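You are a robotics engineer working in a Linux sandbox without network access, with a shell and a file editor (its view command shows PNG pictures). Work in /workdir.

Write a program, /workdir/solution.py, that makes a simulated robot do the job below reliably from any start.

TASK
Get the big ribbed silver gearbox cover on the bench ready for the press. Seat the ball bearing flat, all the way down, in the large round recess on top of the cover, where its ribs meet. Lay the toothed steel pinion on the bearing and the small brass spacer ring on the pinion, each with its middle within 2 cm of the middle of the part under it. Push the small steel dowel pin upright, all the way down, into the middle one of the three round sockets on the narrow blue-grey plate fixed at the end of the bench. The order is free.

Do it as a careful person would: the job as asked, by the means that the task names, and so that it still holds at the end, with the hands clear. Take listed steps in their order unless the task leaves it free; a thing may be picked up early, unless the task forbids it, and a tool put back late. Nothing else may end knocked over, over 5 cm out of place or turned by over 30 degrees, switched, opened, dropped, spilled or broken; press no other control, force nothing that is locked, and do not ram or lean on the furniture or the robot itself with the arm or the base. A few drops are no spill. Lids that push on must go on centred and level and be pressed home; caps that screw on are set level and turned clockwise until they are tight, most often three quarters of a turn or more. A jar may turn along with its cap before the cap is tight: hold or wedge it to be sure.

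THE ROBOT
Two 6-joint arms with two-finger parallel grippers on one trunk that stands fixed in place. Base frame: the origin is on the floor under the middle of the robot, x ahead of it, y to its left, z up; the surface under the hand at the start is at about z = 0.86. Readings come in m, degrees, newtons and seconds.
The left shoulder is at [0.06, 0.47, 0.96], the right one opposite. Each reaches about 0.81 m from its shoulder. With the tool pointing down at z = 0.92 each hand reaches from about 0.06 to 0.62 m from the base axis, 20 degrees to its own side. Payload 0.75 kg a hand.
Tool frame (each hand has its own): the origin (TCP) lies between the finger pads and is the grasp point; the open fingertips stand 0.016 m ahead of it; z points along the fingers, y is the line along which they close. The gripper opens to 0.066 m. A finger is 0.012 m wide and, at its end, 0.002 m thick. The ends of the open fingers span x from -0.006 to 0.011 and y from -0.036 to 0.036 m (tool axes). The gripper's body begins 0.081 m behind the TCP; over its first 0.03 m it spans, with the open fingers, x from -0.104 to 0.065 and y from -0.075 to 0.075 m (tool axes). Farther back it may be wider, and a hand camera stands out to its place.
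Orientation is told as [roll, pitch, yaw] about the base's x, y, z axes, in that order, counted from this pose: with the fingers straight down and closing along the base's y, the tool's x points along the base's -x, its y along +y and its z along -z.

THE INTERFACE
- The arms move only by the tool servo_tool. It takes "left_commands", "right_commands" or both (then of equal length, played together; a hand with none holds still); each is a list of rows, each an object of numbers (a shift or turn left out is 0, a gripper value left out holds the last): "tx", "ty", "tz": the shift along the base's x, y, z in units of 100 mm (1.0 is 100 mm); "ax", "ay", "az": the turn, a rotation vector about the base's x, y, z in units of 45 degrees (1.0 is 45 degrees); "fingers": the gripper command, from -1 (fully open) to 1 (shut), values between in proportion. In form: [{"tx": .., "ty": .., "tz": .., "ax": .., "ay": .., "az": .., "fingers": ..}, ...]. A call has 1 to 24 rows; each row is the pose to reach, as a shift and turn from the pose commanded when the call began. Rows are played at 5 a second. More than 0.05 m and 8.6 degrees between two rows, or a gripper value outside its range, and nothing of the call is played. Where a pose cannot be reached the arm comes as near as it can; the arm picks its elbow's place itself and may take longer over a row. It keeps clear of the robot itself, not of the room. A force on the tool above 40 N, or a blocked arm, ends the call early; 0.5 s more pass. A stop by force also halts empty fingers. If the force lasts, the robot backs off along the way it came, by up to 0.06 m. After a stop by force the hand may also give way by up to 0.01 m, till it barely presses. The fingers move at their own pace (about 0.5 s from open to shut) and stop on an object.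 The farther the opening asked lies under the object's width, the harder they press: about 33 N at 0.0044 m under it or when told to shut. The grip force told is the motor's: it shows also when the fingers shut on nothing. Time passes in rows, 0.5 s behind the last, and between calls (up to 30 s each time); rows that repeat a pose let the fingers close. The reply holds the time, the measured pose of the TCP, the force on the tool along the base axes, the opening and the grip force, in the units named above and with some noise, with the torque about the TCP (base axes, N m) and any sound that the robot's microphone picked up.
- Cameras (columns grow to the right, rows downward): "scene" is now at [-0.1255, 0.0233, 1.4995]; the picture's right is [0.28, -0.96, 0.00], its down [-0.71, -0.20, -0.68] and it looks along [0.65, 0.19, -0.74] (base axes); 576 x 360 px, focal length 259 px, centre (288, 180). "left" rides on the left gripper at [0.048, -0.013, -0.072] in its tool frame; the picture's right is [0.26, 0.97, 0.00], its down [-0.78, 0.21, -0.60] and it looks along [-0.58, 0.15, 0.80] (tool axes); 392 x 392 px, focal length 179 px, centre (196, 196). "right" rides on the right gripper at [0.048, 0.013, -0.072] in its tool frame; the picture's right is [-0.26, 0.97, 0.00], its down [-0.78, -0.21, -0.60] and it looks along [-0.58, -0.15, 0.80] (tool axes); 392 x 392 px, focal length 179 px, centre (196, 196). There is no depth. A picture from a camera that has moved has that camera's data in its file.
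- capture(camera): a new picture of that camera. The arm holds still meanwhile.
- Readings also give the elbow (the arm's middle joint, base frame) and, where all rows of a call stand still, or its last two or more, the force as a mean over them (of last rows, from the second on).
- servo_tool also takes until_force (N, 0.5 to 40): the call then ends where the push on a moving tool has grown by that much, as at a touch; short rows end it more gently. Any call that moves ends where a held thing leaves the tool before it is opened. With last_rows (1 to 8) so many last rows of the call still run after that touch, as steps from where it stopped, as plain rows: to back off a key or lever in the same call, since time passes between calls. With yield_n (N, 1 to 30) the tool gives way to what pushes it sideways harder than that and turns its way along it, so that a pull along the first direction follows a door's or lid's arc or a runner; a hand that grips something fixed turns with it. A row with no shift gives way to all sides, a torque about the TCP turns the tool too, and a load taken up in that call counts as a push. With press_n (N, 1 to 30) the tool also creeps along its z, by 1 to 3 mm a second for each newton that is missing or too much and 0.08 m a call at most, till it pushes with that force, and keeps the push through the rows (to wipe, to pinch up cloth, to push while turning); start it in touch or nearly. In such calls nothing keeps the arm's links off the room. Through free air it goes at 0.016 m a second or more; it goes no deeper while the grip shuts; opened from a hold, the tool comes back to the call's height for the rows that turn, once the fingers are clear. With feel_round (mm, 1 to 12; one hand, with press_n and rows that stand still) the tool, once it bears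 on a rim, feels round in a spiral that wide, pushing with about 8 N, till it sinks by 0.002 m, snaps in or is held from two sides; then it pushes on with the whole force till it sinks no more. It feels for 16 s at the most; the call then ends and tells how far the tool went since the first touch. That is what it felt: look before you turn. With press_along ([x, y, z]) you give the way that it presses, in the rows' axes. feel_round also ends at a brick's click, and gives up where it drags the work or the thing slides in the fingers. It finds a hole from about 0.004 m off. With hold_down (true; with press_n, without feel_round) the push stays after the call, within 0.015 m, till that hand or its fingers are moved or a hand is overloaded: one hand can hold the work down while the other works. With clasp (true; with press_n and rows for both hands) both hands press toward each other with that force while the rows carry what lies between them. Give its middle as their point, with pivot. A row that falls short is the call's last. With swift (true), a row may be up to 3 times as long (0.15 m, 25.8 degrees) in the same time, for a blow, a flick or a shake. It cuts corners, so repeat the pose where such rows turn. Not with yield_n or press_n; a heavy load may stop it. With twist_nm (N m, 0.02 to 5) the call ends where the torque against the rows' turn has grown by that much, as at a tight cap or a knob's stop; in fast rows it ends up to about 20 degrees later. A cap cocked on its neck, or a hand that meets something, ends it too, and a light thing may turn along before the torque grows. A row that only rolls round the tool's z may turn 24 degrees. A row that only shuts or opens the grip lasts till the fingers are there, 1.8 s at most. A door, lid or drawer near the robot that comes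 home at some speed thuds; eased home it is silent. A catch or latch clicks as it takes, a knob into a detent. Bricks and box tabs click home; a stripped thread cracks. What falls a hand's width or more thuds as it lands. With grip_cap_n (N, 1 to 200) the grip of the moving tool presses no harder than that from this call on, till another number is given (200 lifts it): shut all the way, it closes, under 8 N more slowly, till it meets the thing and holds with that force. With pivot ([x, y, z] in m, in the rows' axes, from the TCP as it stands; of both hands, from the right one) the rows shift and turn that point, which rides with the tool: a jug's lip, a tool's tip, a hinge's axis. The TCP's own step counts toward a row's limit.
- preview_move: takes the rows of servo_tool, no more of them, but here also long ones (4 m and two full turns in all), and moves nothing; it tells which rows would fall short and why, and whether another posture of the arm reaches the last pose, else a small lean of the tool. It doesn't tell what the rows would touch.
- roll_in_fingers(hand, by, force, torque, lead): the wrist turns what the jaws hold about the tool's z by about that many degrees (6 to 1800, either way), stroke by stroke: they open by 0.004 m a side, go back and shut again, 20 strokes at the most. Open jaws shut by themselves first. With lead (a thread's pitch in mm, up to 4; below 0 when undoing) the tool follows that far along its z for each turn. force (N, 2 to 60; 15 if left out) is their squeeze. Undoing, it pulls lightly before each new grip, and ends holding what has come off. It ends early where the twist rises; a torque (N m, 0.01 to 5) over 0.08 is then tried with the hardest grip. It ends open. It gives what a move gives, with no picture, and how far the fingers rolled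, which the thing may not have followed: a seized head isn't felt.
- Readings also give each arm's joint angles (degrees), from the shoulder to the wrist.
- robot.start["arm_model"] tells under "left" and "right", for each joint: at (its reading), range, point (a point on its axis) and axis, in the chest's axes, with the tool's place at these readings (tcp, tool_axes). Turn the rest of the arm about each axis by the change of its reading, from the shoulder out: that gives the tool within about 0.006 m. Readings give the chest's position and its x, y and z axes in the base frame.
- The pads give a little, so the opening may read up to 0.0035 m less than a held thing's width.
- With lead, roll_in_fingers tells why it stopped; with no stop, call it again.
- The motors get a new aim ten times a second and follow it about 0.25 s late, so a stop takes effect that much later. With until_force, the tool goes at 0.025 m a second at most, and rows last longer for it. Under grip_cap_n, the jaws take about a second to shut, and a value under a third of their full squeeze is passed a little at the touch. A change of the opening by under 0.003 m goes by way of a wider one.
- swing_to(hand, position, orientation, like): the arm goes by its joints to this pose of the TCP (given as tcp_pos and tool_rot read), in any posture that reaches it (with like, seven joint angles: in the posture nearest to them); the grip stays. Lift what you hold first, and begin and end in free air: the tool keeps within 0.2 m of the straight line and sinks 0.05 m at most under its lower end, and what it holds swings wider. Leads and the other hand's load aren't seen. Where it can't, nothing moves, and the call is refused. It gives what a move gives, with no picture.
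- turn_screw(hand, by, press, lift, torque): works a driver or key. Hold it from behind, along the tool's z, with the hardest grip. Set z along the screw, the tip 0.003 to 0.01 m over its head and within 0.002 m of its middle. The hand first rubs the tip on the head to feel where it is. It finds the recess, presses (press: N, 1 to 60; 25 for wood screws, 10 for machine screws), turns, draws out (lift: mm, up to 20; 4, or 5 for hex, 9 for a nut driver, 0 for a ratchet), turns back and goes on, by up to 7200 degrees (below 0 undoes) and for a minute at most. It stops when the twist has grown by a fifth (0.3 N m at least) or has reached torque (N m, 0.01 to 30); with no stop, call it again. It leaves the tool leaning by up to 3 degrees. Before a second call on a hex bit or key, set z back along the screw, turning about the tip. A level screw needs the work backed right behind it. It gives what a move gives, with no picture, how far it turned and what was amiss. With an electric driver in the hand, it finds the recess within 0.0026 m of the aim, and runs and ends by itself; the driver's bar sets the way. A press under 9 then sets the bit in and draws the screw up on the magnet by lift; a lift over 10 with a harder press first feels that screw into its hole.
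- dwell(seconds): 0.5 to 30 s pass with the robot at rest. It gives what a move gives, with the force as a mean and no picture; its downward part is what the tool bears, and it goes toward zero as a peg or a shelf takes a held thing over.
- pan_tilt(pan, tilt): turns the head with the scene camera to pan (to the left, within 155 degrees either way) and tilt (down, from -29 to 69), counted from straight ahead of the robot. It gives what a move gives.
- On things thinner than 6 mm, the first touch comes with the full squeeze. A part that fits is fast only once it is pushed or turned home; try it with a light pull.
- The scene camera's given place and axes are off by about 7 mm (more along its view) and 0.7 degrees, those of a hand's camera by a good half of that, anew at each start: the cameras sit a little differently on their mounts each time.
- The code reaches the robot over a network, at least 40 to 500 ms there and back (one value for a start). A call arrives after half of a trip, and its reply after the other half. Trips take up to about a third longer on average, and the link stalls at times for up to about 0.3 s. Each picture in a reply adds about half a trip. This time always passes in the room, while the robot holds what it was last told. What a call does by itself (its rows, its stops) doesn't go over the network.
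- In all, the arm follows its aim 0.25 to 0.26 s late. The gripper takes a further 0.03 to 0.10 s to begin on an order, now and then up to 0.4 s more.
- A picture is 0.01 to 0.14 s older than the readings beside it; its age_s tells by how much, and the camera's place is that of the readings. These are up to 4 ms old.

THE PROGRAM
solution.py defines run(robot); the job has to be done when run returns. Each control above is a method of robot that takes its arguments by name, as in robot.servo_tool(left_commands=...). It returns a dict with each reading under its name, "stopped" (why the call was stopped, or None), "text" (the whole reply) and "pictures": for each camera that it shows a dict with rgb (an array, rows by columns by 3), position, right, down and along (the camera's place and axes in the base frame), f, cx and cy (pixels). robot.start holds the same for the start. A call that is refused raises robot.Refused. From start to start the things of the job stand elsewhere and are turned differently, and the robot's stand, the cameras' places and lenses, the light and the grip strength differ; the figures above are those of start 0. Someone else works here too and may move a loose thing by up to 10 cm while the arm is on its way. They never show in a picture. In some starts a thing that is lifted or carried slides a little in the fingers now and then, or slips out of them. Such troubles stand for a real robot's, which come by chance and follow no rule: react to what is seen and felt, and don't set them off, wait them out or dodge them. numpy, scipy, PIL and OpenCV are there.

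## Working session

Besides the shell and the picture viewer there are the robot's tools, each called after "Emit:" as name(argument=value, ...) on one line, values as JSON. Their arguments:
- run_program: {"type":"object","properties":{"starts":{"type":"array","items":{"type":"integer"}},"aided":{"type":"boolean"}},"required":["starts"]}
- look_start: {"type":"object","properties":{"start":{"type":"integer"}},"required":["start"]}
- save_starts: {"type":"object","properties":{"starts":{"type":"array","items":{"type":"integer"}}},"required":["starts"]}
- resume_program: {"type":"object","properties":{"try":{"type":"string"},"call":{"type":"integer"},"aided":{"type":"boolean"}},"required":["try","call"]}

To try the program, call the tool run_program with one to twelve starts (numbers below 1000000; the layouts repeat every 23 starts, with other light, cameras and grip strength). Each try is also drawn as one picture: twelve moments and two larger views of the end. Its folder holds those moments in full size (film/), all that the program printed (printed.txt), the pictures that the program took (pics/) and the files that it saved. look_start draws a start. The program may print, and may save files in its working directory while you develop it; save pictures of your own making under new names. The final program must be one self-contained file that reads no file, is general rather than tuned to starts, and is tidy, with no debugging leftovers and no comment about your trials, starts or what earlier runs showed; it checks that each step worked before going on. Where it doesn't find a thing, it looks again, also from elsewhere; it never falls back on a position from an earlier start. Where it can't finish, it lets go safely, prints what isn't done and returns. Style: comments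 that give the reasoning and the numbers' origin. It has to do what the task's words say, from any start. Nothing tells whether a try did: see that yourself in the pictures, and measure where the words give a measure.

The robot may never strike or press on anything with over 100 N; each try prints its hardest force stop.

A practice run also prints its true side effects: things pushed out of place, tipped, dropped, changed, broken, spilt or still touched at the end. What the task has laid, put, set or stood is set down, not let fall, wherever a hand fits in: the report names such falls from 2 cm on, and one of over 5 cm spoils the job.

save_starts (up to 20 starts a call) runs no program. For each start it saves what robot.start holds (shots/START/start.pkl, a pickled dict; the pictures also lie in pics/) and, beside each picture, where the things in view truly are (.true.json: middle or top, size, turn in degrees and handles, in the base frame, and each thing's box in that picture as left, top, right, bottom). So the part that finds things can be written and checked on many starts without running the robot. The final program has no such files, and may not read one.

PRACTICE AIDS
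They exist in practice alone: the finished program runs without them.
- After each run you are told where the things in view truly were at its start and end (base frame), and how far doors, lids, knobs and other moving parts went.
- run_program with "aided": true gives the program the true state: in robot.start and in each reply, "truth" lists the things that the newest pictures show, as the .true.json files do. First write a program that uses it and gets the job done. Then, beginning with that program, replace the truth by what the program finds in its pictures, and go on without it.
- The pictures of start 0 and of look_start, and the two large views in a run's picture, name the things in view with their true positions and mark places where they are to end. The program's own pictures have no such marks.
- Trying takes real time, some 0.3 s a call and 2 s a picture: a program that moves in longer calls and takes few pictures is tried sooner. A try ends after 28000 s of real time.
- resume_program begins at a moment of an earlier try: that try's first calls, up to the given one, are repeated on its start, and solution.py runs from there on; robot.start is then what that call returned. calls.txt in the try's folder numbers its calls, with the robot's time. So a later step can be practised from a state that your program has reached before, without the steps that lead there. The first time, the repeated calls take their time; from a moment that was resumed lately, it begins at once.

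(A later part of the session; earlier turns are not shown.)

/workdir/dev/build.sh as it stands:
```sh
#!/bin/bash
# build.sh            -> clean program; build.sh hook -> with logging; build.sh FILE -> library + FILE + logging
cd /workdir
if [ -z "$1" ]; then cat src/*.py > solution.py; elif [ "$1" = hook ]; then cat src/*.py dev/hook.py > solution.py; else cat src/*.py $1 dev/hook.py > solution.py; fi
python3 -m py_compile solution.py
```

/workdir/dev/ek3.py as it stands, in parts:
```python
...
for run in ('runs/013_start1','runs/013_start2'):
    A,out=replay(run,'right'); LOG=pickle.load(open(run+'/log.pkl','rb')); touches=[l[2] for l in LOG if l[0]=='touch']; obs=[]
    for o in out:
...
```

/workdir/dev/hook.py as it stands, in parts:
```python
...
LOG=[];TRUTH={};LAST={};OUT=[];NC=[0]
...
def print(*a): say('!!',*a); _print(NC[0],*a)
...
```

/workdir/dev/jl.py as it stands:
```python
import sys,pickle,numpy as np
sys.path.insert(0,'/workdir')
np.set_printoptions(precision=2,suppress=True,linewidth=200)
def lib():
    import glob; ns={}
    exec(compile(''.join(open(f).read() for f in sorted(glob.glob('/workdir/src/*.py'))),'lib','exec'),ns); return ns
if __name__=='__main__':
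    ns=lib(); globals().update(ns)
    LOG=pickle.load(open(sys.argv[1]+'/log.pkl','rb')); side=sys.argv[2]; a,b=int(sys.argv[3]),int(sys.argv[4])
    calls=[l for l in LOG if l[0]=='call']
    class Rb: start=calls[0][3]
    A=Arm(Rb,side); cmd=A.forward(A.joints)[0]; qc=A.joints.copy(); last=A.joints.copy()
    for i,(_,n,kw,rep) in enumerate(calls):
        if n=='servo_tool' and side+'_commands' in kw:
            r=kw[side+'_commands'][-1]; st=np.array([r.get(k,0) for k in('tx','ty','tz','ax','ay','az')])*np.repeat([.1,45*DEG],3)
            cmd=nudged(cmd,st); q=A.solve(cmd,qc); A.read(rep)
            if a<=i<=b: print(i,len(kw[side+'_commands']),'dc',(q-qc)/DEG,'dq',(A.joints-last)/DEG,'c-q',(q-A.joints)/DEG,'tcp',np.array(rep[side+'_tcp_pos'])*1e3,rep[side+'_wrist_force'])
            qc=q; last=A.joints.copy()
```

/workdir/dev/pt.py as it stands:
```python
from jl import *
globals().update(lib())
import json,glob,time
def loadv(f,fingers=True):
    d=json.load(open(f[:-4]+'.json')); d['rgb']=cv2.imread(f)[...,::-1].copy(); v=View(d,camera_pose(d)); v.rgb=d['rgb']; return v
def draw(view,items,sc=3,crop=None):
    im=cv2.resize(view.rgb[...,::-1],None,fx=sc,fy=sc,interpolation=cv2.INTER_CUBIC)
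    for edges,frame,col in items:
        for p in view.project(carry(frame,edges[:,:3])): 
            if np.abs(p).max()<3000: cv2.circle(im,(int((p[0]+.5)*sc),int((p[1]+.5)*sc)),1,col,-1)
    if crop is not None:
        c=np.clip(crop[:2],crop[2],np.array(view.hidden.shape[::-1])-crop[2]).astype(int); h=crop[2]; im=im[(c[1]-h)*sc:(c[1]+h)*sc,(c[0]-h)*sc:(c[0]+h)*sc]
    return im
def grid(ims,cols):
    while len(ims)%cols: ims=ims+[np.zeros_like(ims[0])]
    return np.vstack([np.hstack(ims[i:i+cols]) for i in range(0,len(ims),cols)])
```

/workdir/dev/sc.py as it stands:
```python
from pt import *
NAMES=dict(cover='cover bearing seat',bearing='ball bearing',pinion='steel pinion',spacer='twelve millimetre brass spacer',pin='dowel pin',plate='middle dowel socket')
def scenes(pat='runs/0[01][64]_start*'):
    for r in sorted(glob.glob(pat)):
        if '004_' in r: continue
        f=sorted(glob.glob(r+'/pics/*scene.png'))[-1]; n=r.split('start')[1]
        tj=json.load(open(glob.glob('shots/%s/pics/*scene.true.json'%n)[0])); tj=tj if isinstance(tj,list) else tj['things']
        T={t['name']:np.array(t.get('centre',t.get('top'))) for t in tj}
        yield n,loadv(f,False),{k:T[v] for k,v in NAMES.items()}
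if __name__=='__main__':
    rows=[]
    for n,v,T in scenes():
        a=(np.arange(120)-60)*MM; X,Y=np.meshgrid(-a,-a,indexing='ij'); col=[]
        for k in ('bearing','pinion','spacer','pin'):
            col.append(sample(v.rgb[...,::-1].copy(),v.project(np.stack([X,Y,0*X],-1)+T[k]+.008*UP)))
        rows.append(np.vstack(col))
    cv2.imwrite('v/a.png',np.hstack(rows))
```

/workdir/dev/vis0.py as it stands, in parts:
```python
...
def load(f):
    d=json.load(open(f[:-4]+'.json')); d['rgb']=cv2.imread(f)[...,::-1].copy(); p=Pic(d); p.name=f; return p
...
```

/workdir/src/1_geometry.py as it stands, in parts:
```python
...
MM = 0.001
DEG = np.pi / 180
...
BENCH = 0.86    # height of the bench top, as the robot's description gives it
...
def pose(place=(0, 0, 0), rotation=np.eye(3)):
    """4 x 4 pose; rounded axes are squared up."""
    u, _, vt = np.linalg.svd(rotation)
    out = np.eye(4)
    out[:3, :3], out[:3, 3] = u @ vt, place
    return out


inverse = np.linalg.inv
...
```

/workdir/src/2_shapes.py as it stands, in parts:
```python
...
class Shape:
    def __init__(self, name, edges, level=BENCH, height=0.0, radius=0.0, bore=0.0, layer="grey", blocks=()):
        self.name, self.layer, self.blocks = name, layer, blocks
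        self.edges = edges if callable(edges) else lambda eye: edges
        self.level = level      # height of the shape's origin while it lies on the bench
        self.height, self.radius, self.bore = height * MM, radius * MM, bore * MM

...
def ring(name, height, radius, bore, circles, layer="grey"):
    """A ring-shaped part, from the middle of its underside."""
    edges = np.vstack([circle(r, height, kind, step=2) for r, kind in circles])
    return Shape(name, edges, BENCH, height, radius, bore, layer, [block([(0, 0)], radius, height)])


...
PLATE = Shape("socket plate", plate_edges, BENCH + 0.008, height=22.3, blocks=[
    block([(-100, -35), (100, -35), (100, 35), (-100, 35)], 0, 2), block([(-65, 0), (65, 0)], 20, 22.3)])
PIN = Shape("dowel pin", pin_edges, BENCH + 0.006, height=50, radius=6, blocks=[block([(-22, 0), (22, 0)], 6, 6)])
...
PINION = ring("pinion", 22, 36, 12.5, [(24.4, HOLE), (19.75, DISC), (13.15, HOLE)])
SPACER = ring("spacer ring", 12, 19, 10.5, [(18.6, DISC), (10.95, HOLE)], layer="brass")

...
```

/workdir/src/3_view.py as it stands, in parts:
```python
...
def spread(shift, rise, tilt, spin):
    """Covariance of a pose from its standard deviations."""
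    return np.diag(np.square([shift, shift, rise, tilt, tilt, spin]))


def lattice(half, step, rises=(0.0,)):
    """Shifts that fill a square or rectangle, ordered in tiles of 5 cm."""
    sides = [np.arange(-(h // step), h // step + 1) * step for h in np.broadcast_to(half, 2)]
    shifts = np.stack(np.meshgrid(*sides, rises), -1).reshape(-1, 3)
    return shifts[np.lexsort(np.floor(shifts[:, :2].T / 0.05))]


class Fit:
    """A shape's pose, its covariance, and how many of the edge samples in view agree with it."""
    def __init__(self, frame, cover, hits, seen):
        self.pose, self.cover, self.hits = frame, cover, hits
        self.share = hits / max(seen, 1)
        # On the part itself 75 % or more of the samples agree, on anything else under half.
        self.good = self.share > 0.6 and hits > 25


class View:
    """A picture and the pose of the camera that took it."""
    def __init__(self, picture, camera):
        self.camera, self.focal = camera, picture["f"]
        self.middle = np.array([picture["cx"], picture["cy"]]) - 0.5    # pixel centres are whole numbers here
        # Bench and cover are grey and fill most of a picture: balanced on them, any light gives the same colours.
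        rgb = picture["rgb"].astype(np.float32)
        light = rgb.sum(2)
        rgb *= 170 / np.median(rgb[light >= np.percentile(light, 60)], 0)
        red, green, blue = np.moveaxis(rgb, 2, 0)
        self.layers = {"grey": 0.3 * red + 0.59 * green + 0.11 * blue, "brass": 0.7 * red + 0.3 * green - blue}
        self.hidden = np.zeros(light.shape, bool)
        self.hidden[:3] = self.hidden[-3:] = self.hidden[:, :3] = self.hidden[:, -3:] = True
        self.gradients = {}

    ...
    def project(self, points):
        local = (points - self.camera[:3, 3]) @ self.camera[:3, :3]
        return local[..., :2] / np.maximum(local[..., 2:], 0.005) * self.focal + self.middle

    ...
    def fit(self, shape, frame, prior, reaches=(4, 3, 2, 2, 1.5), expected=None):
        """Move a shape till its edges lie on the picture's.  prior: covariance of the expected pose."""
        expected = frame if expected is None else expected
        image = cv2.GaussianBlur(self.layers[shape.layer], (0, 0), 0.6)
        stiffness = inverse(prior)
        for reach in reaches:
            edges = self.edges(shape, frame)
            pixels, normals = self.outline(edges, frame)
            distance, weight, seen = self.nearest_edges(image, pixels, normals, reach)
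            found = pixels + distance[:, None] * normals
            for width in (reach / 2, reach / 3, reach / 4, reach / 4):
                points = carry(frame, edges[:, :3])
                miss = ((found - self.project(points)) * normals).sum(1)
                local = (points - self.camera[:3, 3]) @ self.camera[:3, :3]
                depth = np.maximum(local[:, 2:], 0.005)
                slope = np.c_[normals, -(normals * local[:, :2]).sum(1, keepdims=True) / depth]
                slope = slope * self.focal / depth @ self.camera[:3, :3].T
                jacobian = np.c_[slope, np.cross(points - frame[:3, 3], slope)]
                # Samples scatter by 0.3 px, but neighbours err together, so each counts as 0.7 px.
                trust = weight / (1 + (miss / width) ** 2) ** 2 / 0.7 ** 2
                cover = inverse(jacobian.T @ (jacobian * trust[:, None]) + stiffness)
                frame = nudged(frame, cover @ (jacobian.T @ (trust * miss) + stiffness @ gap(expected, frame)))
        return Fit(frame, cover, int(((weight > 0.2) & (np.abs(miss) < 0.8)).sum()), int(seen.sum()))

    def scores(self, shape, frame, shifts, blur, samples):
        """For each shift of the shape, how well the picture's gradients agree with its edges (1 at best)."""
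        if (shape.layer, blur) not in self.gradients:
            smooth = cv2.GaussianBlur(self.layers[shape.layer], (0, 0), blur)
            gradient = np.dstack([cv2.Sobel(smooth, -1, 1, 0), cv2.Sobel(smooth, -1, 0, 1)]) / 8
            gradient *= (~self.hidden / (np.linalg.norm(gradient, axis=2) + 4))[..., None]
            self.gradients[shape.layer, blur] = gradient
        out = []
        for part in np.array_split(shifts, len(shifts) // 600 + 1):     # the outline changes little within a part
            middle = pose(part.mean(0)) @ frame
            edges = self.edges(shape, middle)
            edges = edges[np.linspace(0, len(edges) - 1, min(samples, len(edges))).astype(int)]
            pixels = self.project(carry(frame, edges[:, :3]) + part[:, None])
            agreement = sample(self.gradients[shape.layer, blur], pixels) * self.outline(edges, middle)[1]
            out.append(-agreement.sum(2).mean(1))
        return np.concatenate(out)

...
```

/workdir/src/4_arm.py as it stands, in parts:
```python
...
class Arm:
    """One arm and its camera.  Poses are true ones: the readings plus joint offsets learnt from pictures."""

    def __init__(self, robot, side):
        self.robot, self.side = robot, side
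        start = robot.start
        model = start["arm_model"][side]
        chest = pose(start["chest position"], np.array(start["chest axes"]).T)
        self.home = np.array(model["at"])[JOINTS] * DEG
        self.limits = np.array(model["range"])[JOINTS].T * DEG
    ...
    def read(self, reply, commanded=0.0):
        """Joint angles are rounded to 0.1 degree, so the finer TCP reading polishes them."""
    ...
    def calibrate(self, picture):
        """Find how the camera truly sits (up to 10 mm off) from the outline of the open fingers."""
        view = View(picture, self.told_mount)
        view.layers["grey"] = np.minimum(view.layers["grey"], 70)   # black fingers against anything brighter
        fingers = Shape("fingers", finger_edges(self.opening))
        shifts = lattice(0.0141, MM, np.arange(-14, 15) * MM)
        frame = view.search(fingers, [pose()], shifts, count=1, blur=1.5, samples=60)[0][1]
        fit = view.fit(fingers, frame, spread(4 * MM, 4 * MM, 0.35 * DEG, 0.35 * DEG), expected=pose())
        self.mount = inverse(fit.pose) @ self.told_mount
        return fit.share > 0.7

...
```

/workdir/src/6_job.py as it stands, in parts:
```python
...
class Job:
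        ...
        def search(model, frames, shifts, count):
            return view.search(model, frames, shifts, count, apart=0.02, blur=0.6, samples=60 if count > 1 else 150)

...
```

```bash
cd /workdir && cat runs/015_start2/trace.txt | head -90; cat > dev/fv.py <<'E'
# fv.py run [filter] : draw fits (by call numbers or shape prefix)
from pt import *
run=sys.argv[1]; LOG=pickle.load(open(run+'/log.pkl','rb')); sel=sys.argv[2].split(','); half=int(sys.argv[3]) if len(sys.argv)>3 else 80; sc=int(sys.argv[4]) if len(sys.argv)>4 else 2; cols=int(sys.argv[5]) if len(sys.argv)>5 else 4
ims=[]; pic=None
for l in LOG:
    if l[0]=='call' and l[1]=='capture': pic=list(l[3]['pictures'].values())[0]
    if l[0]=='fit' and any((s.isdigit() and int(s)==l[9]) or l[1].startswith(s) or s=='%d%s'%(l[9],l[1][0]) for s in sel):
        v=View(pic,np.eye(4)); v.rgb=pic['rgb'].copy(); hid=np.unpackbits(l[6])[:392*392].reshape(392,392)>0
        v.rgb=np.clip(255*(v.rgb/255.)**.75,0,255).astype(np.uint8); v.rgb[hid,0]=np.minimum(v.rgb[hid,0].astype(int)+35,255)
        c=v.project(l[3][:3,3]); im=draw(v,[(l[2],l[3],(0,255,0))],sc,(c[0],c[1],half)).copy()
        cv2.putText(im,'%d %s %.2f/%d'%(l[9],l[1][:6],l[4],l[5]),(3,12),0,.45,(0,255,255),1); ims.append(im)
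cv2.imwrite('v/a.png',grid(ims,min(cols,len(ims))))
E
python3 dev/fv.py runs/015_start2 spacer 50 4 4
```

```text
  0 mount True [-1.7  0.1  3.8  0.2 -0.1 -0.2]
  0 mount True [ 0.8 -3.7 -0.6 -0.2 -0.1  0.5]
  4 survey cover [550. 204.] socket [ 606. -156.] ball b [342. 192.] pinion [316. 356.] spacer [346.  26.] dowel  [428. -66.]
  6    fit cover 0.86/674 [566.7 226.6 906.9] 2.4 d [16.7 22.6 -4.1  2.   1.4 -1.8] T[0.57, 0.22, 0.911]/None
  6 anchor left [ 0.   0.1 -0.6  1.  -1.7  0.1] sd [1.5 1.3 2.  0.4 0.9 2. ]
  8    fit ball bearing 0.90/301 [360.4 202.9 859.5] 0.2 d [-6.5 -0.6 -0.5  0.1 -0.1  0. ] T[0.353, 0.206, 0.868]/0
  8 grasp ball bearing 0 room 47
 12    fit ball bearing 0.06/16 [359.8 212.9 860.7] 0.1 d [-1.  10.6  0.7 -0.  -0.   0. ] T[0.299, 0.229, 0.868]/0
 12 !! the ball bearing is not where it was
 19 survey cover [550. 204.] socket [ 606. -156.] ball b [290. 216.] pinion [316. 356.] spacer [346.  26.] dowel  [430. -66.]
 21    fit cover 0.87/716 [575.2 215.6 911.7] 0.2 d [25.2 11.6  0.7  0.   0.2 -1.3] T[0.57, 0.22, 0.911]/None
 21 anchor left [ 0.   0.4 -1.   1.  -1.7  0.6] sd [1.5 0.8 1.3 0.4 0.5 1.7]
 23    fit ball bearing 0.90/302 [307.6 225.2 860.2] 0.1 d [-8.6 -2.1  0.2 -0.1  0.   0. ] T[0.299, 0.229, 0.868]/0
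 23 grasp ball bearing 0 room 56
 27    fit ball bearing 0.81/225 [309.  223.8 860.4] 0.1 d [ 1.5 -1.7  0.4  0.1  0.   0.1] T[0.299, 0.229, 0.868]/0
 30    fit ball bearing 0.73/174 [308.8 223.7 860.5] 0.1 d [ 0.  -0.3  0.5  0.1  0.   0. ] T[0.299, 0.229, 0.868]/0
 32    grip w 21.1 tip [290.4 204.4 869.4]
 33    fit ball bearing 0.77/170 [308.2 223.4 860.3] 0.3 d [-1.3 -0.9  0.2 -0.   0.3  0. ] T[0.298, 0.229, 0.869]/0
 35    fit ball bearing 0.78/173 [310.  221.3 895.7] 0.2 d [ 0.2  0.  -0.   0.  -0.3  0. ] T[0.3, 0.226, 0.904]/0
 38    fit ball bearing 0.79/173 [576.4 215.1 932.4] 4.6 d [-0.3  0.  -0.   0.1  0.3 -0. ] T[0.568, 0.22, 0.942]/5
 38    fit cover 0.76/151 [578.3 215.7 910.9] 0.2 d [ 2.1  0.3 -0.1 -0.   0.2 -0.2] T[0.57, 0.22, 0.911]/None
 38      rel [-1.9 -0.6 21.5] [2.6 3.6] w 21.1 F [14.1, -7.5, -0.4]
 43    fit ball bearing 0.75/165 [579.1 213.9 931.4] 4.2 d [ 0.   0.   0.   0.1 -0.   0. ] T[0.57, 0.219, 0.941]/4
 43    fit cover 0.81/163 [578.6 215.4 911. ] 0.2 d [-0.2 -0.1  0.   0.   0.2 -0. ] T[0.57, 0.22, 0.911]/None
 43      rel [ 0.5 -1.5 20.4] [1.7 3.7] w 21.1 F [-5.7, 2.7, -3.3]
 46    fit ball bearing 0.79/174 [578.7 213.8 931.3] 4.1 d [-0.1 -0.  -0.  -0.   0.2 -0. ] T[0.57, 0.219, 0.941]/4
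 46    fit cover 0.77/154 [579.2 215.2 911.2] 0.0 d [ 0.1 -0.   0.2 -0.   0.  -0. ] T[0.57, 0.22, 0.911]/None
 46      rel [-0.5 -1.4 20. ] [2.  3.6] w 21.1 F [-0.9, 0.8, -2.8]
 47    sink 9.0 -> 8.4 [1.4, -1.6, 5.8]
 49    fit ball bearing 0.77/169 [578.2 214.4 922.5] 4.3 d [-0.2  0.1  0.2  0.2  0.2 -0. ] T[0.569, 0.219, 0.932]/4
 49    fit cover 0.81/152 [579.6 215.4 910.8] 0.0 d [ 0.4  0.2 -0.2 -0.   0.  -0. ] T[0.57, 0.22, 0.911]/None
 49      rel [-1.5 -1.  11.7] [3.  3.1] w 21.1 F [2.6, -1.6, -1.1]
 51    sink 18.5 -> 4.5 [-10.8, 3.4, 5.6]
 52    fit ball bearing 0.77/170 [578.9 214.9 916.7] 4.4 d [ 0.3 -0.1  0.1 -0.2 -0.5  0. ] T[0.57, 0.22, 0.926]/5
 52    fit cover 0.77/145 [579.4 215.  911.3] 0.1 d [-0.3 -0.4  0.3 -0.   0.1 -0. ] T[0.57, 0.22, 0.911]/None
 52      rel [-0.5 -0.1  5.4] [2.7 3.4] w 21.1 F [-10.8, 3.4, 5.6]
 57    fit ball bearing 0.66/212 [578.5 216.  911. ] 1.1 d [-1.   1.  -0.2  0.2  1.1 -0. ] T[0.57, 0.22, 0.92]/0
 57    fit cover 0.88/302 [579.2 215.7 911.1] 0.1 d [-0.4  0.7  0.1  0.  -0.1  0.1] T[0.57, 0.22, 0.911]/None
 57 PLACED ball bearing [-0.7  0.3 -0.1] 1.2 T[0.57, 0.22, 0.92]/0
 59    fit cover 0.88/540 [576.6 215.9 911. ] 0.2 d [-2.5  0.2  0.  -0.1 -0.2  0. ] T[0.57, 0.22, 0.911]/None
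 59 anchor left [ 0.   0.4 -0.9  1.  -1.9  0.2] sd [1.6 0.5 0.8 0.4 0.4 1.1]
 61    fit pinion 0.88/158 [337.9 372.5 859.5] 0.2 d [-1.1  4.7 -0.5  0.   0.2  0.1] T[0.327, 0.375, 0.871]/0
 61 grasp pinion 0 room 72
 65    fit pinion 0.88/131 [339.7 371.4 860. ] 0.2 d [ 1.2 -0.9  0.   0.   0.2  0.2] T[0.327, 0.375, 0.871]/0
 68    fit pinion 0.85/109 [339.8 371.1 860.3] 0.3 d [-0.1 -0.4  0.3  0.1  0.2  0.1] T[0.327, 0.375, 0.871]/0
 73    grip w 26.2 tip [332.4 348.3 875.9]
 74    fit pinion 0.85/95 [339.2 370.4 860.3] 0.6 d [-1.1 -1.   0.3  0.1  0.4 -0. ] T[0.327, 0.374, 0.871]/0
 76    fit pinion 0.80/90 [340.3 370.2 893.4] 5.3 d [ 1.6 -1.4 -1.3 -4.4 -3.9  0. ] T[0.328, 0.375, 0.904]/6
 78    fit pinion 0.88/100 [578.4 215.1 931.8] 2.8 d [ 1.2 -0.1  0.  -0.4 -3.8 -0. ] T[0.57, 0.219, 0.943]/4
 78    fit cover 0.78/181 [578.3 215.6 912.2] 0.3 d [ 2.3 -0.4  1.2 -0.3 -0.1  0. ] T[0.57, 0.22, 0.911]/None
 78      rel [ 0.1 -0.6 19.5] [-2.7 -0.2] w 25.6 F [-18.3, 9.8, -10.5]
 80    fit pinion 0.89/101 [578.2 215.9 933. ] 0.4 d [ 0.2  0.1 -0.1  0.2 -0.2  0. ] T[0.57, 0.219, 0.945]/2
 80    fit cover 0.82/202 [578.4 216.5 911. ] 0.1 d [ 0.2  0.2  0.  -0.1 -0.   0.1] T[0.57, 0.22, 0.911]/None
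 80      rel [-0.2 -0.5 22. ] [-0.4 -0. ] w 25.6 F [-15.3, 8.3, -8.1]
 81    sink 13.0 -> 4.7 [-21.9, 12.0, -1.6]
 82    fit pinion 0.88/98 [578.2 216.  928.3] 0.5 d [-0.1  0.1  0.   0.2  0.6  0. ] T[0.57, 0.219, 0.941]/1
 82    fit cover 0.83/205 [578.2 216.7 911. ] 0.1 d [-0.1  0.   0.  -0.1  0.  -0. ] T[0.57, 0.22, 0.911]/None
 82      rel [-0.  -0.6 17.3] [ 0.3 -0.4] w 25.6 F [-21.9, 12.0, -1.6]
 87    fit pinion 0.83/149 [578.7 216.2 927.6] 1.1 d [ 0.4 -0.6 -0.5 -0.1  1.1 -0. ] T[0.571, 0.219, 0.94]/0
 87    fit cover 0.85/257 [578.4 217.3 910.9] 0.2 d [ 0.2  0.4 -0.1  0.  -0.2  0.1] T[0.57, 0.22, 0.911]/None
 87 PLACED pinion [ 0.4 -1.  16.7] 1.3 T[0.571, 0.219, 0.94]/0
 89    fit cover 0.88/481 [576.5 216.6 910.6] 0.2 d [-1.3 -0.7 -0.4 -0.  -0.2 -0.1] T[0.57, 0.22, 0.911]/None
 89 anchor left [ 0.   0.3 -0.7  0.7 -2.   0.5] sd [1.7 0.4 0.6 0.3 0.3 1. ]
 91    fit spacer ring 0.67/62 [368.7  30.8 860.6] 0.1 d [ 1.4 -6.4  0.6 -0.1 -0.1  0. ] T[0.362, 0.034, 0.866]/0
 91 grasp spacer ring 0 room 25
 95    fit spacer ring 0.66/61 [369.7  29.  859.3] 0.1 d [ 1.2 -2.  -0.7  0.1 -0.  -0.1] T[0.362, 0.034, 0.866]/0
 98    fit spacer ring 0.67/62 [370.5  27.7 859.3] 0.2 d [ 0.8 -1.2 -0.7  0.1  0.1  0. ] T[0.362, 0.034, 0.866]/0
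103    grip w 36.3 tip [371.8  25.6 867.1]
104    fit spacer ring 0.66/49 [373.5  25.6 858.4] 1.2 d [ 1.7 -1.5 -0.9  0.  -1.3 -0. ] T[0.363, 0.034, 0.866]/0
106    fit spacer ring 0.85/62 [372.2  26.  881.9] 0.8 d [-0.8  1.   0.8  0.1  0.7  0. ] T[0.363, 0.033, 0.889]/1
108    fit spacer ring 0.69/51 [578.7 215.4 965.1] 1.1 d [ 1.1 -0.5 -0.8 -1.  -0.4 -0. ] T[0.567, 0.22, 0.974]/1
108    fit cover 0.91/186 [578.9 216.6 911.6] 0.3 d [ 2.8 -0.1  0.6  0.1 -0.3  0.1] T[0.57, 0.22, 0.911]/None
108      rel [-0.1 -1.2 53.5] [-0.2  1.1] w 36.3 F [-0.5, -0.4, -0.8]
110    fit spacer ring 0.70/52 [577.1 219.1 958.5] 1.6 d [-2.4  1.1  1.7  0.5  1.4 -0. ] T[0.568, 0.222, 0.966]/1
110    fit cover 0.88/195 [578.5 216.9 911.1] 0.1 d [ 0.3  0.3  0.1 -0.  -0.1  0. ] T[0.57, 0.22, 0.911]/None
110      rel [-1.3  2.1 47.4] [ 1.5 -0.6] w 36.3 F [2.2, -1.0, -0.2]
113    fit spacer ring 0.76/56 [580.2 215.9 955.2] 1.3 d [ 1.7 -0.7 -1.1 -0.3 -1.2  0. ] T[0.569, 0.22, 0.964]/1
113    fit cover 0.88/190 [578.2 217.  910.8] 0.0 d [-0.  -0.  -0.2  0.  -0.  -0. ] T[0.57, 0.22, 0.911]/None
113      rel [ 2.  -1.1 44.4] [-1.2  0.6] w 36.3 F [6.9, -2.2, -1.5]
115    fit spacer ring 0.68/50 [579.6 216.  955.7] 1.2 d [ 1.5 -0.7 -1.1 -0.3 -0.5  0. ] T[0.567, 0.221, 0.966]/0
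115    fit cover 0.87/190 [578.3 216.7 910.9] 0.0 d [ 0.1 -0.2 -0.1 -0.   0.  -0. ] T[0.57, 0.22, 0.911]/None
115      rel [ 1.3 -0.8 44.8] [-1.   0.7] w 36.3 F [14.3, -6.0, 2.1]
116    sink 13.8 -> 7.9 [2.4, -0.5, 5.5]
117    fit spacer ring 0.56/42 [578.7 215.6 947.5] 0.6 d [-0.2  0.2  0.2  0.7 -0.3  0. ] T[0.567, 0.22, 0.957]/1
117 !! the spacer ring is no longer held as it was
117 Traceback (most recent call last):
  File "solution.py", line 1034, in work
    self.stand_pin() if todo[0] is PIN else self.stack(todo[0])
                                            ~~~~~~~~~~^^^^^^^^^
  File "solution.py", line 979, in stack
```

View /workdir/v/a.png

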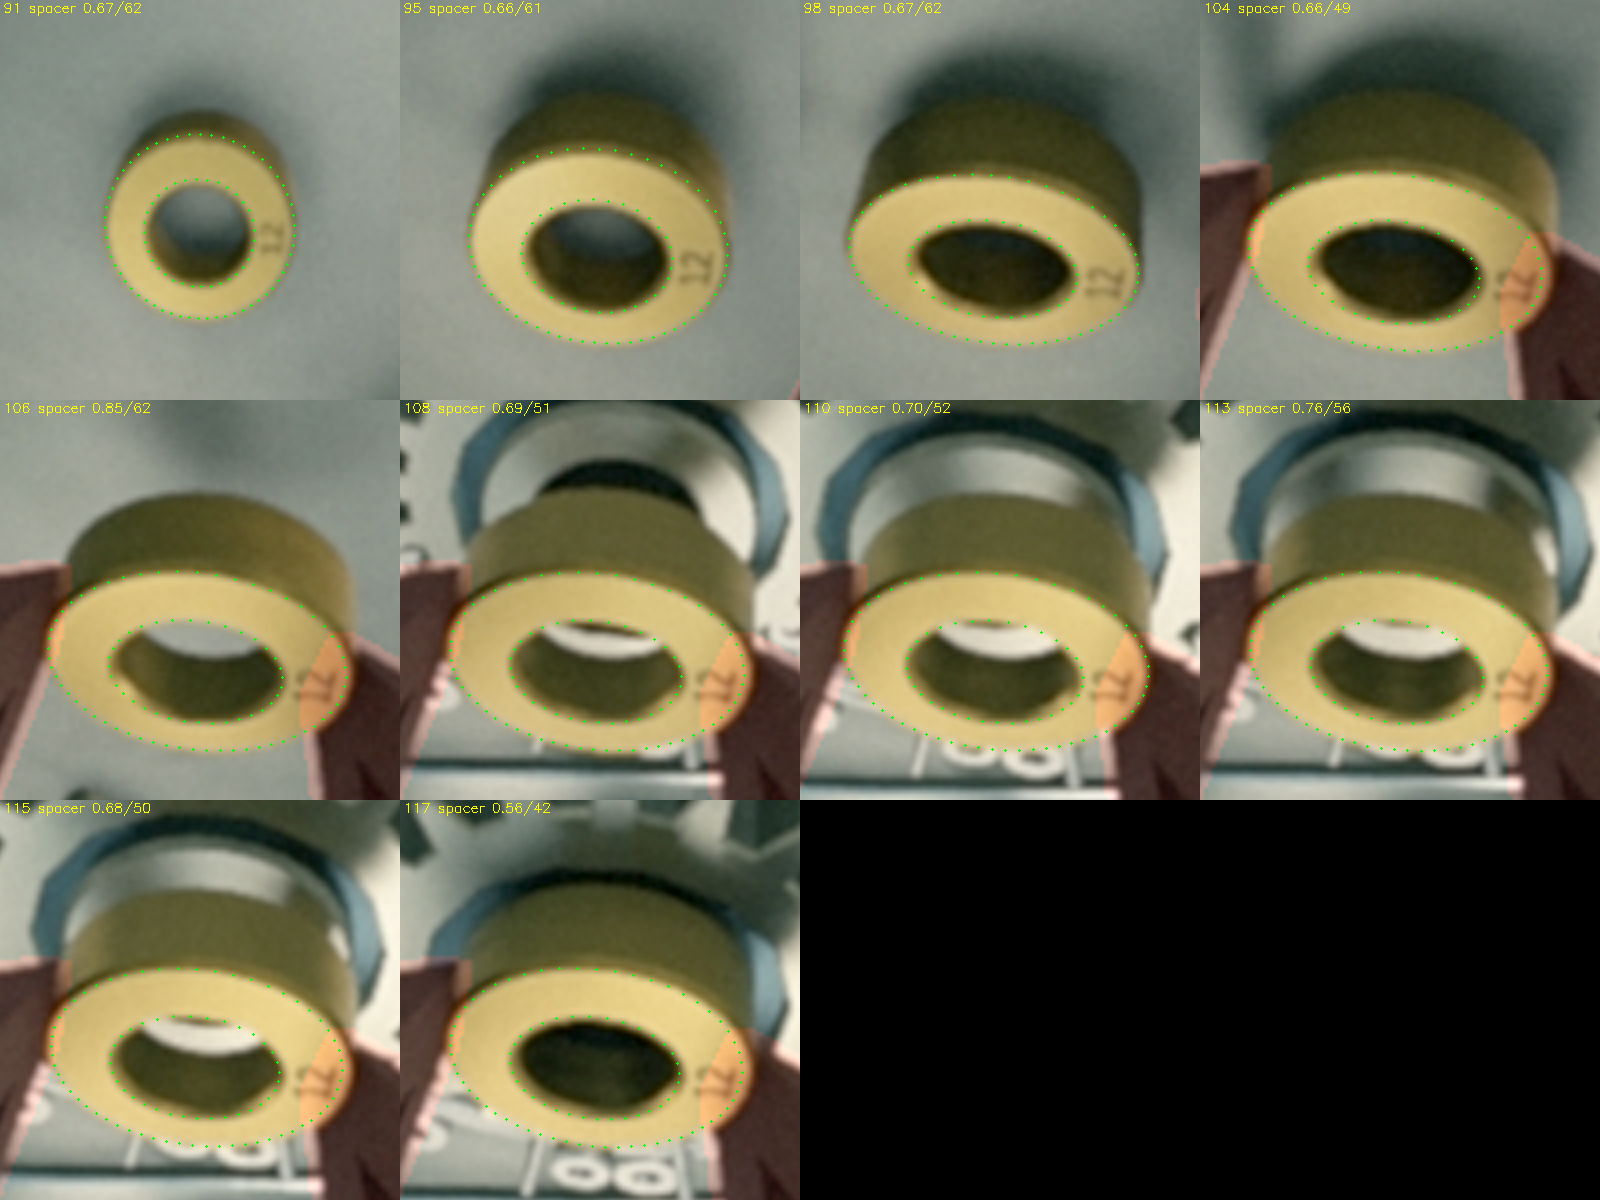

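```bash
cd /workdir && cat > dev/lay.py <<'E'
from pt import *
def fits(run,name):
    LOG=pickle.load(open(run+'/log.pkl','rb')); pic=None
    for l in LOG:
        if l[0]=='call' and l[1]=='capture': pic=list(l[3]['pictures'].values())[0]
        if l[0]=='fit' and l[1].startswith(name):
            v=View(pic,l[7]); v.hidden=np.unpackbits(l[6])[:392*392].reshape(392,392)>0; v.rgb=pic['rgb']; yield l,v
if __name__=='__main__':
  for k in (0,.25,.5,1):
    o=[]
    for l,v in fits('runs/015_start2','spacer'):
        v.layers['brass']=v.layers['grey']+k*v.layers['brass']
        f=v.fit(SPACER,l[7]@l[3],spread(3*MM,3*MM,4*DEG,4*DEG),(5,3,2,2,1.5)); o.append('%.2f %s'%(f.share,np.round((inverse(l[7])@f.pose)[:3,3]/MM,1)))
    print(k,*o[:1],*o[3:],sep='|')
E
python3 dev/lay.py
```

```text
0|1.00 [  3.2 -77.7 153.2]|0.93 [  4.  -20.3  96.5]|0.93 [  4.1 -20.3  96.4]|0.89 [  4.1 -20.2  96.3]|0.78 [  4.  -20.3  95.4]|0.73 [  3.9 -20.3  95.8]|0.78 [  3.9 -20.4  96.6]|0.72 [  4.  -20.3  96.3]
0.25|1.00 [  3.2 -77.6 152.8]|0.92 [  4.  -20.3  96.6]|0.93 [  4.  -20.3  96.4]|0.89 [  4.2 -20.1  96.7]|0.76 [  4.  -20.3  95.6]|0.74 [  3.9 -20.4  95.8]|0.81 [  4.  -20.4  96.7]|0.76 [  4.  -20.4  96.6]
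0.5|1.00 [  3.2 -77.3 152.3]|0.91 [  4.  -20.3  96.6]|0.95 [  4.  -20.3  96.4]|0.91 [  4.2 -20.2  96.9]|0.82 [  4.  -20.4  95.6]|0.76 [  3.9 -20.4  96.2]|0.78 [  4.  -20.4  97. ]|0.76 [  4.  -20.4  97.1]
1|0.99 [  3.2 -77.2 152.1]|0.84 [  3.9 -20.4  96.7]|0.93 [  4.1 -20.3  96.4]|0.89 [  4.2 -20.2  97.1]|0.84 [  4.  -20.4  95.9]|0.81 [  3.9 -20.5  96.7]|0.80 [  4.  -20.5  97.1]|0.84 [  4.1 -20.4  97.8]
```

```bash
cd /workdir && cat > dev/sv3.py <<'E'
from sc import *
for n,v,T in scenes():
    out=n.rjust(2); br=v.layers['brass'].copy()
    for k in (0,1,1.5,2):
        v.layers['brass']=br+k*v.layers['grey']; v.gradients={}
        b=v.search(SPACER,[pose([.45,.15,BENCH])],lattice((.3,.5),2*MM),count=8,apart=.03,blur=.6,samples=60)
        d=[np.linalg.norm(f[:2,3]-T['spacer'][:2]) for s,f in b]; i=next((i for i in range(8) if d[i]<.03),None)
        out+=' | %s %.2f/%.2f'%(i,b[i][0] if i is not None else 0,b[1 if i==0 else 0][0])
    print(out)
E
python3 dev/sv3.py
```

```text
 1 | 0 0.84/0.27 | 0 0.92/0.85 | 0 0.92/0.87 | 0 0.92/0.88
 3 | 0 0.81/0.43 | 0 0.92/0.79 | 0 0.93/0.81 | 0 0.93/0.83
10 | 0 0.81/0.30 | 0 0.90/0.77 | 0 0.91/0.80 | 0 0.91/0.82
11 | 0 0.78/0.42 | 0 0.90/0.80 | 0 0.91/0.83 | 0 0.91/0.84
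12 | 0 0.82/0.33 | 0 0.92/0.83 | 0 0.93/0.85 | 0 0.94/0.87
13 | 0 0.83/0.48 | 0 0.91/0.86 | 0 0.92/0.88 | 0 0.92/0.89
14 | 0 0.73/0.38 | 0 0.89/0.80 | 0 0.91/0.83 | 0 0.92/0.85
15 | 0 0.84/0.36 | 0 0.91/0.82 | 0 0.92/0.85 | 0 0.93/0.86
 4 | 0 0.78/0.40 | 0 0.91/0.80 | 0 0.92/0.83 | 0 0.92/0.85
 5 | 0 0.77/0.27 | 0 0.88/0.79 | 0 0.90/0.83 | 0 0.90/0.84
 6 | 0 0.82/0.35 | 0 0.91/0.78 | 0 0.92/0.81 | 0 0.92/0.82
 7 | 0 0.78/0.29 | 0 0.89/0.79 | 0 0.90/0.83 | 0 0.90/0.85
 8 | 0 0.81/0.31 | 0 0.93/0.82 | 0 0.94/0.85 | 0 0.95/0.86
 9 | 0 0.84/0.36 | 0 0.91/0.85 | 0 0.92/0.88 | 0 0.93/0.90
```

```bash
cd /workdir && python3 - <<'E'
s=open('src/3_view.py').read()
s=s.replace('''        self.layers = {"grey": 0.3 * red + 0.59 * green + 0.11 * blue, "brass": 0.7 * red + 0.3 * green - blue}
''','''        self.grey = 0.3 * red + 0.59 * green + 0.11 * blue
        self.yellow = 0.7 * red + 0.3 * green - blue    # singles out brass, but its edges are less sharp
''')
s=s.replace('''        image = cv2.GaussianBlur(self.layers[shape.layer], (0, 0), 0.6)''','''        image = cv2.GaussianBlur(self.grey + 0.8 * self.yellow * shape.brass, (0, 0), 0.6)''')
s=s.replace("(shape.layer, blur)","(shape.brass, blur)").replace("[shape.layer, blur]","[shape.brass, blur]")
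s=s.replace("cv2.GaussianBlur(self.layers[shape.layer], (0, 0), blur)","cv2.GaussianBlur(self.yellow if shape.brass else self.grey, (0, 0), blur)")
s=s.replace("self.share > 0.6 and hits > 25","self.share > 0.5 and hits > 25")
open('src/3_view.py','w').write(s)
s=open('src/2_shapes.py').read()
s=s.replace('layer="grey"','brass=False').replace('layer="brass"','brass=True').replace('self.layer,','self.brass,').replace('name, layer, blocks','name, brass, blocks').replace('bore, layer, [','bore, brass, [')
open('src/2_shapes.py','w').write(s)
s=open('src/4_arm.py').read()
s=s.replace('view.layers["grey"] = np.minimum(view.layers["grey"], 70)   #','view.grey = np.minimum(view.grey, 70)   #')
open('src/4_arm.py','w').write(s)
E
grep -n layer src/*.py
cat > dev/p1.py <<'E'
BASE={PIN:PLATE}
_g=Fit.__init__
E
dev/build.sh dev/p1.py
```

```text
(no output)
```

Emit:
run_program(starts=[2,7], aided=true)

```text
start 2: the program ran to its end; ended at 392 s after 130 calls; force stops 0; side effects: none; picture: runs/016_start2/film.png
truly, at the start (base frame, m): ball bearing middle [0.353, 0.206, 0.868], turned -180.0 degrees; cover bearing seat top [0.57, 0.22, 0.911], turned -44.0 degrees; steel pinion middle [0.327, 0.375, 0.871], turned -58.0 degrees; twelve millimetre brass spacer middle [0.362, 0.034, 0.866], turned 144.0 degrees; dowel pin middle [0.445, -0.06, 0.866], turned -90.0 degrees; middle dowel socket top [0.63, -0.15, 0.868], turned -90.0 degrees; gearbox cover middle [0.575, 0.171, 0.895], turned -90.0 degrees; upper bench drawer middle [0.439, 0.147, 0.713], slid to 0.0 (shut 0.0, open 0.38)
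truly, at the end (base frame, m): ball bearing middle [0.353, 0.206, 0.868], turned -180.0 degrees; cover bearing seat top [0.57, 0.22, 0.911], turned -44.0 degrees; steel pinion middle [0.327, 0.375, 0.871], turned -58.0 degrees; twelve millimetre brass spacer middle [0.362, 0.035, 0.866], turned 143.0 degrees; dowel pin middle [0.383, 0.005, 0.866], turned 81.0 degrees; middle dowel socket top [0.63, -0.15, 0.868], turned -90.0 degrees; sponge middle [0.45, 0.55, 0.876]
truly, parts that move: upper bench drawer slides from 0 (shut) to 380 (open) mm: 0 at the start, 0 to 0 on the way, 0 at the end; lower bench drawer slides from 0 (shut) to 380 (open) mm: 0 at the start, 0 to 0 on the way, 0 at the end
16 the dowel pin is not where it was
31 the right hand cannot get at the dowel pin
46 the right hand cannot get at the dowel pin
61 the right hand cannot get at the dowel pin
76 the right hand cannot get at the dowel pin
91 the right hand cannot get at the dowel pin
106 the right hand cannot get at the dowel pin
121 the right hand cannot get at the dowel pin
calls 130 t 392 cpu 94

start 7: the program ran to its end; ended at 66 s after 27 calls; force stops 0; side effects: dowel is still touched; picture: runs/016_start7/film.png
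truly, at the start (base frame, m): ball bearing middle [0.291, 0.13, 0.868], turned -8.0 degrees; cover bearing seat top [0.52, 0.17, 0.911], turned -44.0 degrees; steel pinion middle [0.274, 0.264, 0.871], turned 34.0 degrees; twelve millimetre brass spacer middle [0.246, -0.074, 0.866], turned 150.0 degrees; dowel pin middle [0.395, -0.11, 0.866], turned -90.0 degrees; middle dowel socket top [0.58, -0.2, 0.868], turned -90.0 degrees; gearbox cover middle [0.525, 0.121, 0.895], turned -90.0 degrees; upper bench drawer middle [0.389, 0.097, 0.713], slid to 0.0 (shut 0.0, open 0.38)
truly, at the end (base frame, m): ball bearing middle [0.291, 0.13, 0.868], turned -8.0 degrees; cover bearing seat top [0.52, 0.17, 0.911], turned -44.0 degrees; steel pinion middle [0.274, 0.264, 0.871], turned 34.0 degrees; twelve millimetre brass spacer middle [0.246, -0.074, 0.866], turned 150.0 degrees; dowel pin middle [0.395, -0.11, 0.906], turned -91.0 degrees; middle dowel socket top [0.58, -0.2, 0.868], turned -90.0 degrees; sponge middle [0.4, 0.5, 0.876]; gearbox cover middle [0.525, 0.121, 0.895], turned -90.0 degrees; upper bench drawer middle [0.389, 0.097, 0.713], slid to 0.0 (shut 0.0, open 0.38); lower bench drawer middle [0.389, 0.097, 0.556], slid to 0.0 (shut 0.0, open 0.38); gauge plunger middle [0.7, 0.53, 1.006], slid to -0.0 (shut 0.0, open 0.035)
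truly, parts that move: upper bench drawer slides from 0 (shut) to 380 (open) mm: 0 at the start, 0 to 0 on the way, 0 at the end; gauge plunger slides from 0 (shut) to 35 (open) mm: -0 at the start, -0 to -0 on the way, -0 at the end; lower bench drawer slides from 0 (shut) to 380 (open) mm: 0 at the start, 0 to 0 on the way, 0 at the end
26 the dowel pin is no longer held as it was
39, in look
    raise Trouble(f"the {arm.load.name} is no longer held as it was")
<run_path>.Trouble: the dowel pin is no longer held as it was

During handling of the above exception, another exception occurred:

Traceback (most recent call last):
  File "solution.py", line 1100, in run
    try: _run(Spy(robot))
         ~~~~^^^^^^^^^^^^
  File "solution.py", line 1046, in run
    Job(robot).work()
    ~~~~~~~~~~~~~~~^^
  File "solution.py", line 1038, in work
    self.recover()
    ~~~~~~~~~~~~^^
  File "solution.py", line 1020, in recover
    raise SystemExit("holding")
SystemExit: holding

calls 27 t 66 cpu 9
```

```bash
cd /workdir && head -16 runs/016_start2/trace.txt; head -18 runs/016_start7/trace.txt;  python3 dev/fv.py runs/016_start7 dowel 66 3 3
```

```text
  0 mount True [-1.7  0.1  3.8  0.2 -0.1 -0.2]
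  0 mount True [ 0.8 -3.7 -0.6 -0.2 -0.1  0.5]
  4 survey cover [550. 204.] socket [ 606. -156.] ball b [342. 192.] pinion [316. 356.] spacer [346.  26.] dowel  [430. -66.]
  7    fit socket plate 0.98/363 [ 624.8 -159.7  862.7] 4.1 d [18.8 -3.7 -5.3  3.1  2.8 -1.4] T[0.63, -0.15, 0.868]/None
 10    fit socket plate 0.97/361 [ 639.3 -155.6  872.9] 2.1 d [ 2.4  8.3  4.9  2.  -0.7  1.1] T[0.63, -0.15, 0.868]/None
 10 anchor right [ 0.   0.4 -0.1 -5.9  0.1  1.9] sd [1.5 1.1 1.7 0.5 0.8 1. ]
 12    fit dowel pin 0.88/72 [457.5 -76.4 864.5] 0.1 x[57.3 -0.8 -0.1] d [-5.9  5.5 -1.5 -0.   0.1 -0.8] T[0.445, -0.06, 0.866]/90
 12 grasp dowel pin 0 room 26
 16    fit dowel pin 0.00/0 [454.7 -88.4 866. ] 0.0 x[57.1  4.5 -0. ] d [ -3.  -12.   -0.   -0.    0.    5.3] T[0.383, 0.005, 0.866]/90
 16 !! the dowel pin is not where it was
 23 survey cover [550. 204.] socket [ 606. -156.] ball b [342. 192.] pinion [316. 356.] spacer [346.  26.] dowel  [374.  -4.]
 26    fit socket plate 0.97/362 [ 638.5 -172.4  869.7] 0.2 d [ 32.5 -16.4   1.7  -0.2  -0.1  -1.1] T[0.63, -0.15, 0.868]/None
 29    fit socket plate 0.96/357 [ 639.4 -172.8  868. ] 0.2 d [ 1.9 -0.4  0.   0.2 -0.1 -0.1] T[0.63, -0.15, 0.868]/None
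 29 anchor right [ 0.   0.2  0.2 -6.1  0.1  2.3] sd [1.5 0.9 1.5 0.4 0.7 0.7]
 31    fit dowel pin 0.72/59 [397.4 -10.2 865.8] 0.0 x[-56.4  10.    0. ] d [-9.5 11.7 -0.2 -0.   0.   4.9] T[0.383, 0.005, 0.866]/90
 31 !! the right hand cannot get at the dowel pin
  0 mount True [-1.1  3.9  1.2 -0.1 -0.1  0.1]
  0 mount True [-0.3 -1.1  3.5 -0.1 -0.  -0. ]
  4 survey cover [526. 176.] socket [ 580. -190.] ball b [298. 136.] pinion [282. 270.] spacer [248. -64.] dowel  [ 398. -100.]
  7    fit socket plate 0.99/367 [ 580.3 -189.1  871.6] 2.2 d [ 0.3  0.9  3.6  2.  -1.  -1.7] T[0.58, -0.2, 0.868]/None
 10    fit socket plate 0.97/352 [ 569.5 -211.2  863.4] 2.6 d [-5.  -9.6 -4.6 -2.2  1.5 -1. ] T[0.58, -0.2, 0.868]/None
 10 anchor right [ 0.  -0.5  0.6  2.3  0.  -4.4] sd [1.5 1.2 1.8 0.5 0.7 1. ]
 12    fit dowel pin 0.88/72 [ 388.5 -106.7  862.7] 0.2 x[57.3  0.  -0.1] d [-3.4 -2.2 -3.3 -0.1  0.1  0. ] T[0.395, -0.11, 0.866]/90
 12 grasp dowel pin 0 room 25
 16    fit dowel pin 0.98/80 [ 391.3 -106.   866.3] 0.4 x[57.3  0.3  0.3] d [ 2.4  0.2  0.3  0.1 -0.3  0.3] T[0.395, -0.11, 0.866]/90
 20    fit dowel pin 1.00/82 [ 388.5 -107.8  866.9] 0.1 x[57.3  0.6  0.1] d [-0.9 -0.1  0.9  0.1 -0.1  0.1] T[0.395, -0.11, 0.866]/90
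 23    grip w 10.7 tip [ 374.7 -107.7  865. ]
 24    fit dowel pin 0.60/28 [ 388.1 -102.1  861.3] 0.7 x[57.3  1.  -0.7] d [ 0.6  6.7 -5.5 -0.   0.6  0.3] T[0.395, -0.11, 0.866]/90
 26    fit dowel pin 0.52/23 [ 393.5 -101.1  901.3] 0.3 x[57.3 -0.6  0.1] d [ 5.6  0.3  0.5 -0.  -0.9 -1.3] T[0.395, -0.11, 0.906]/90
 26 !! the dowel pin is no longer held as it was
 27 Traceback (most recent call last):
  File "solution.py", line 1035, in work
    self.stand_pin() if todo[0] is PIN else self.stack(todo[0])
    ~~~~~~~~~~~~~~^^
```

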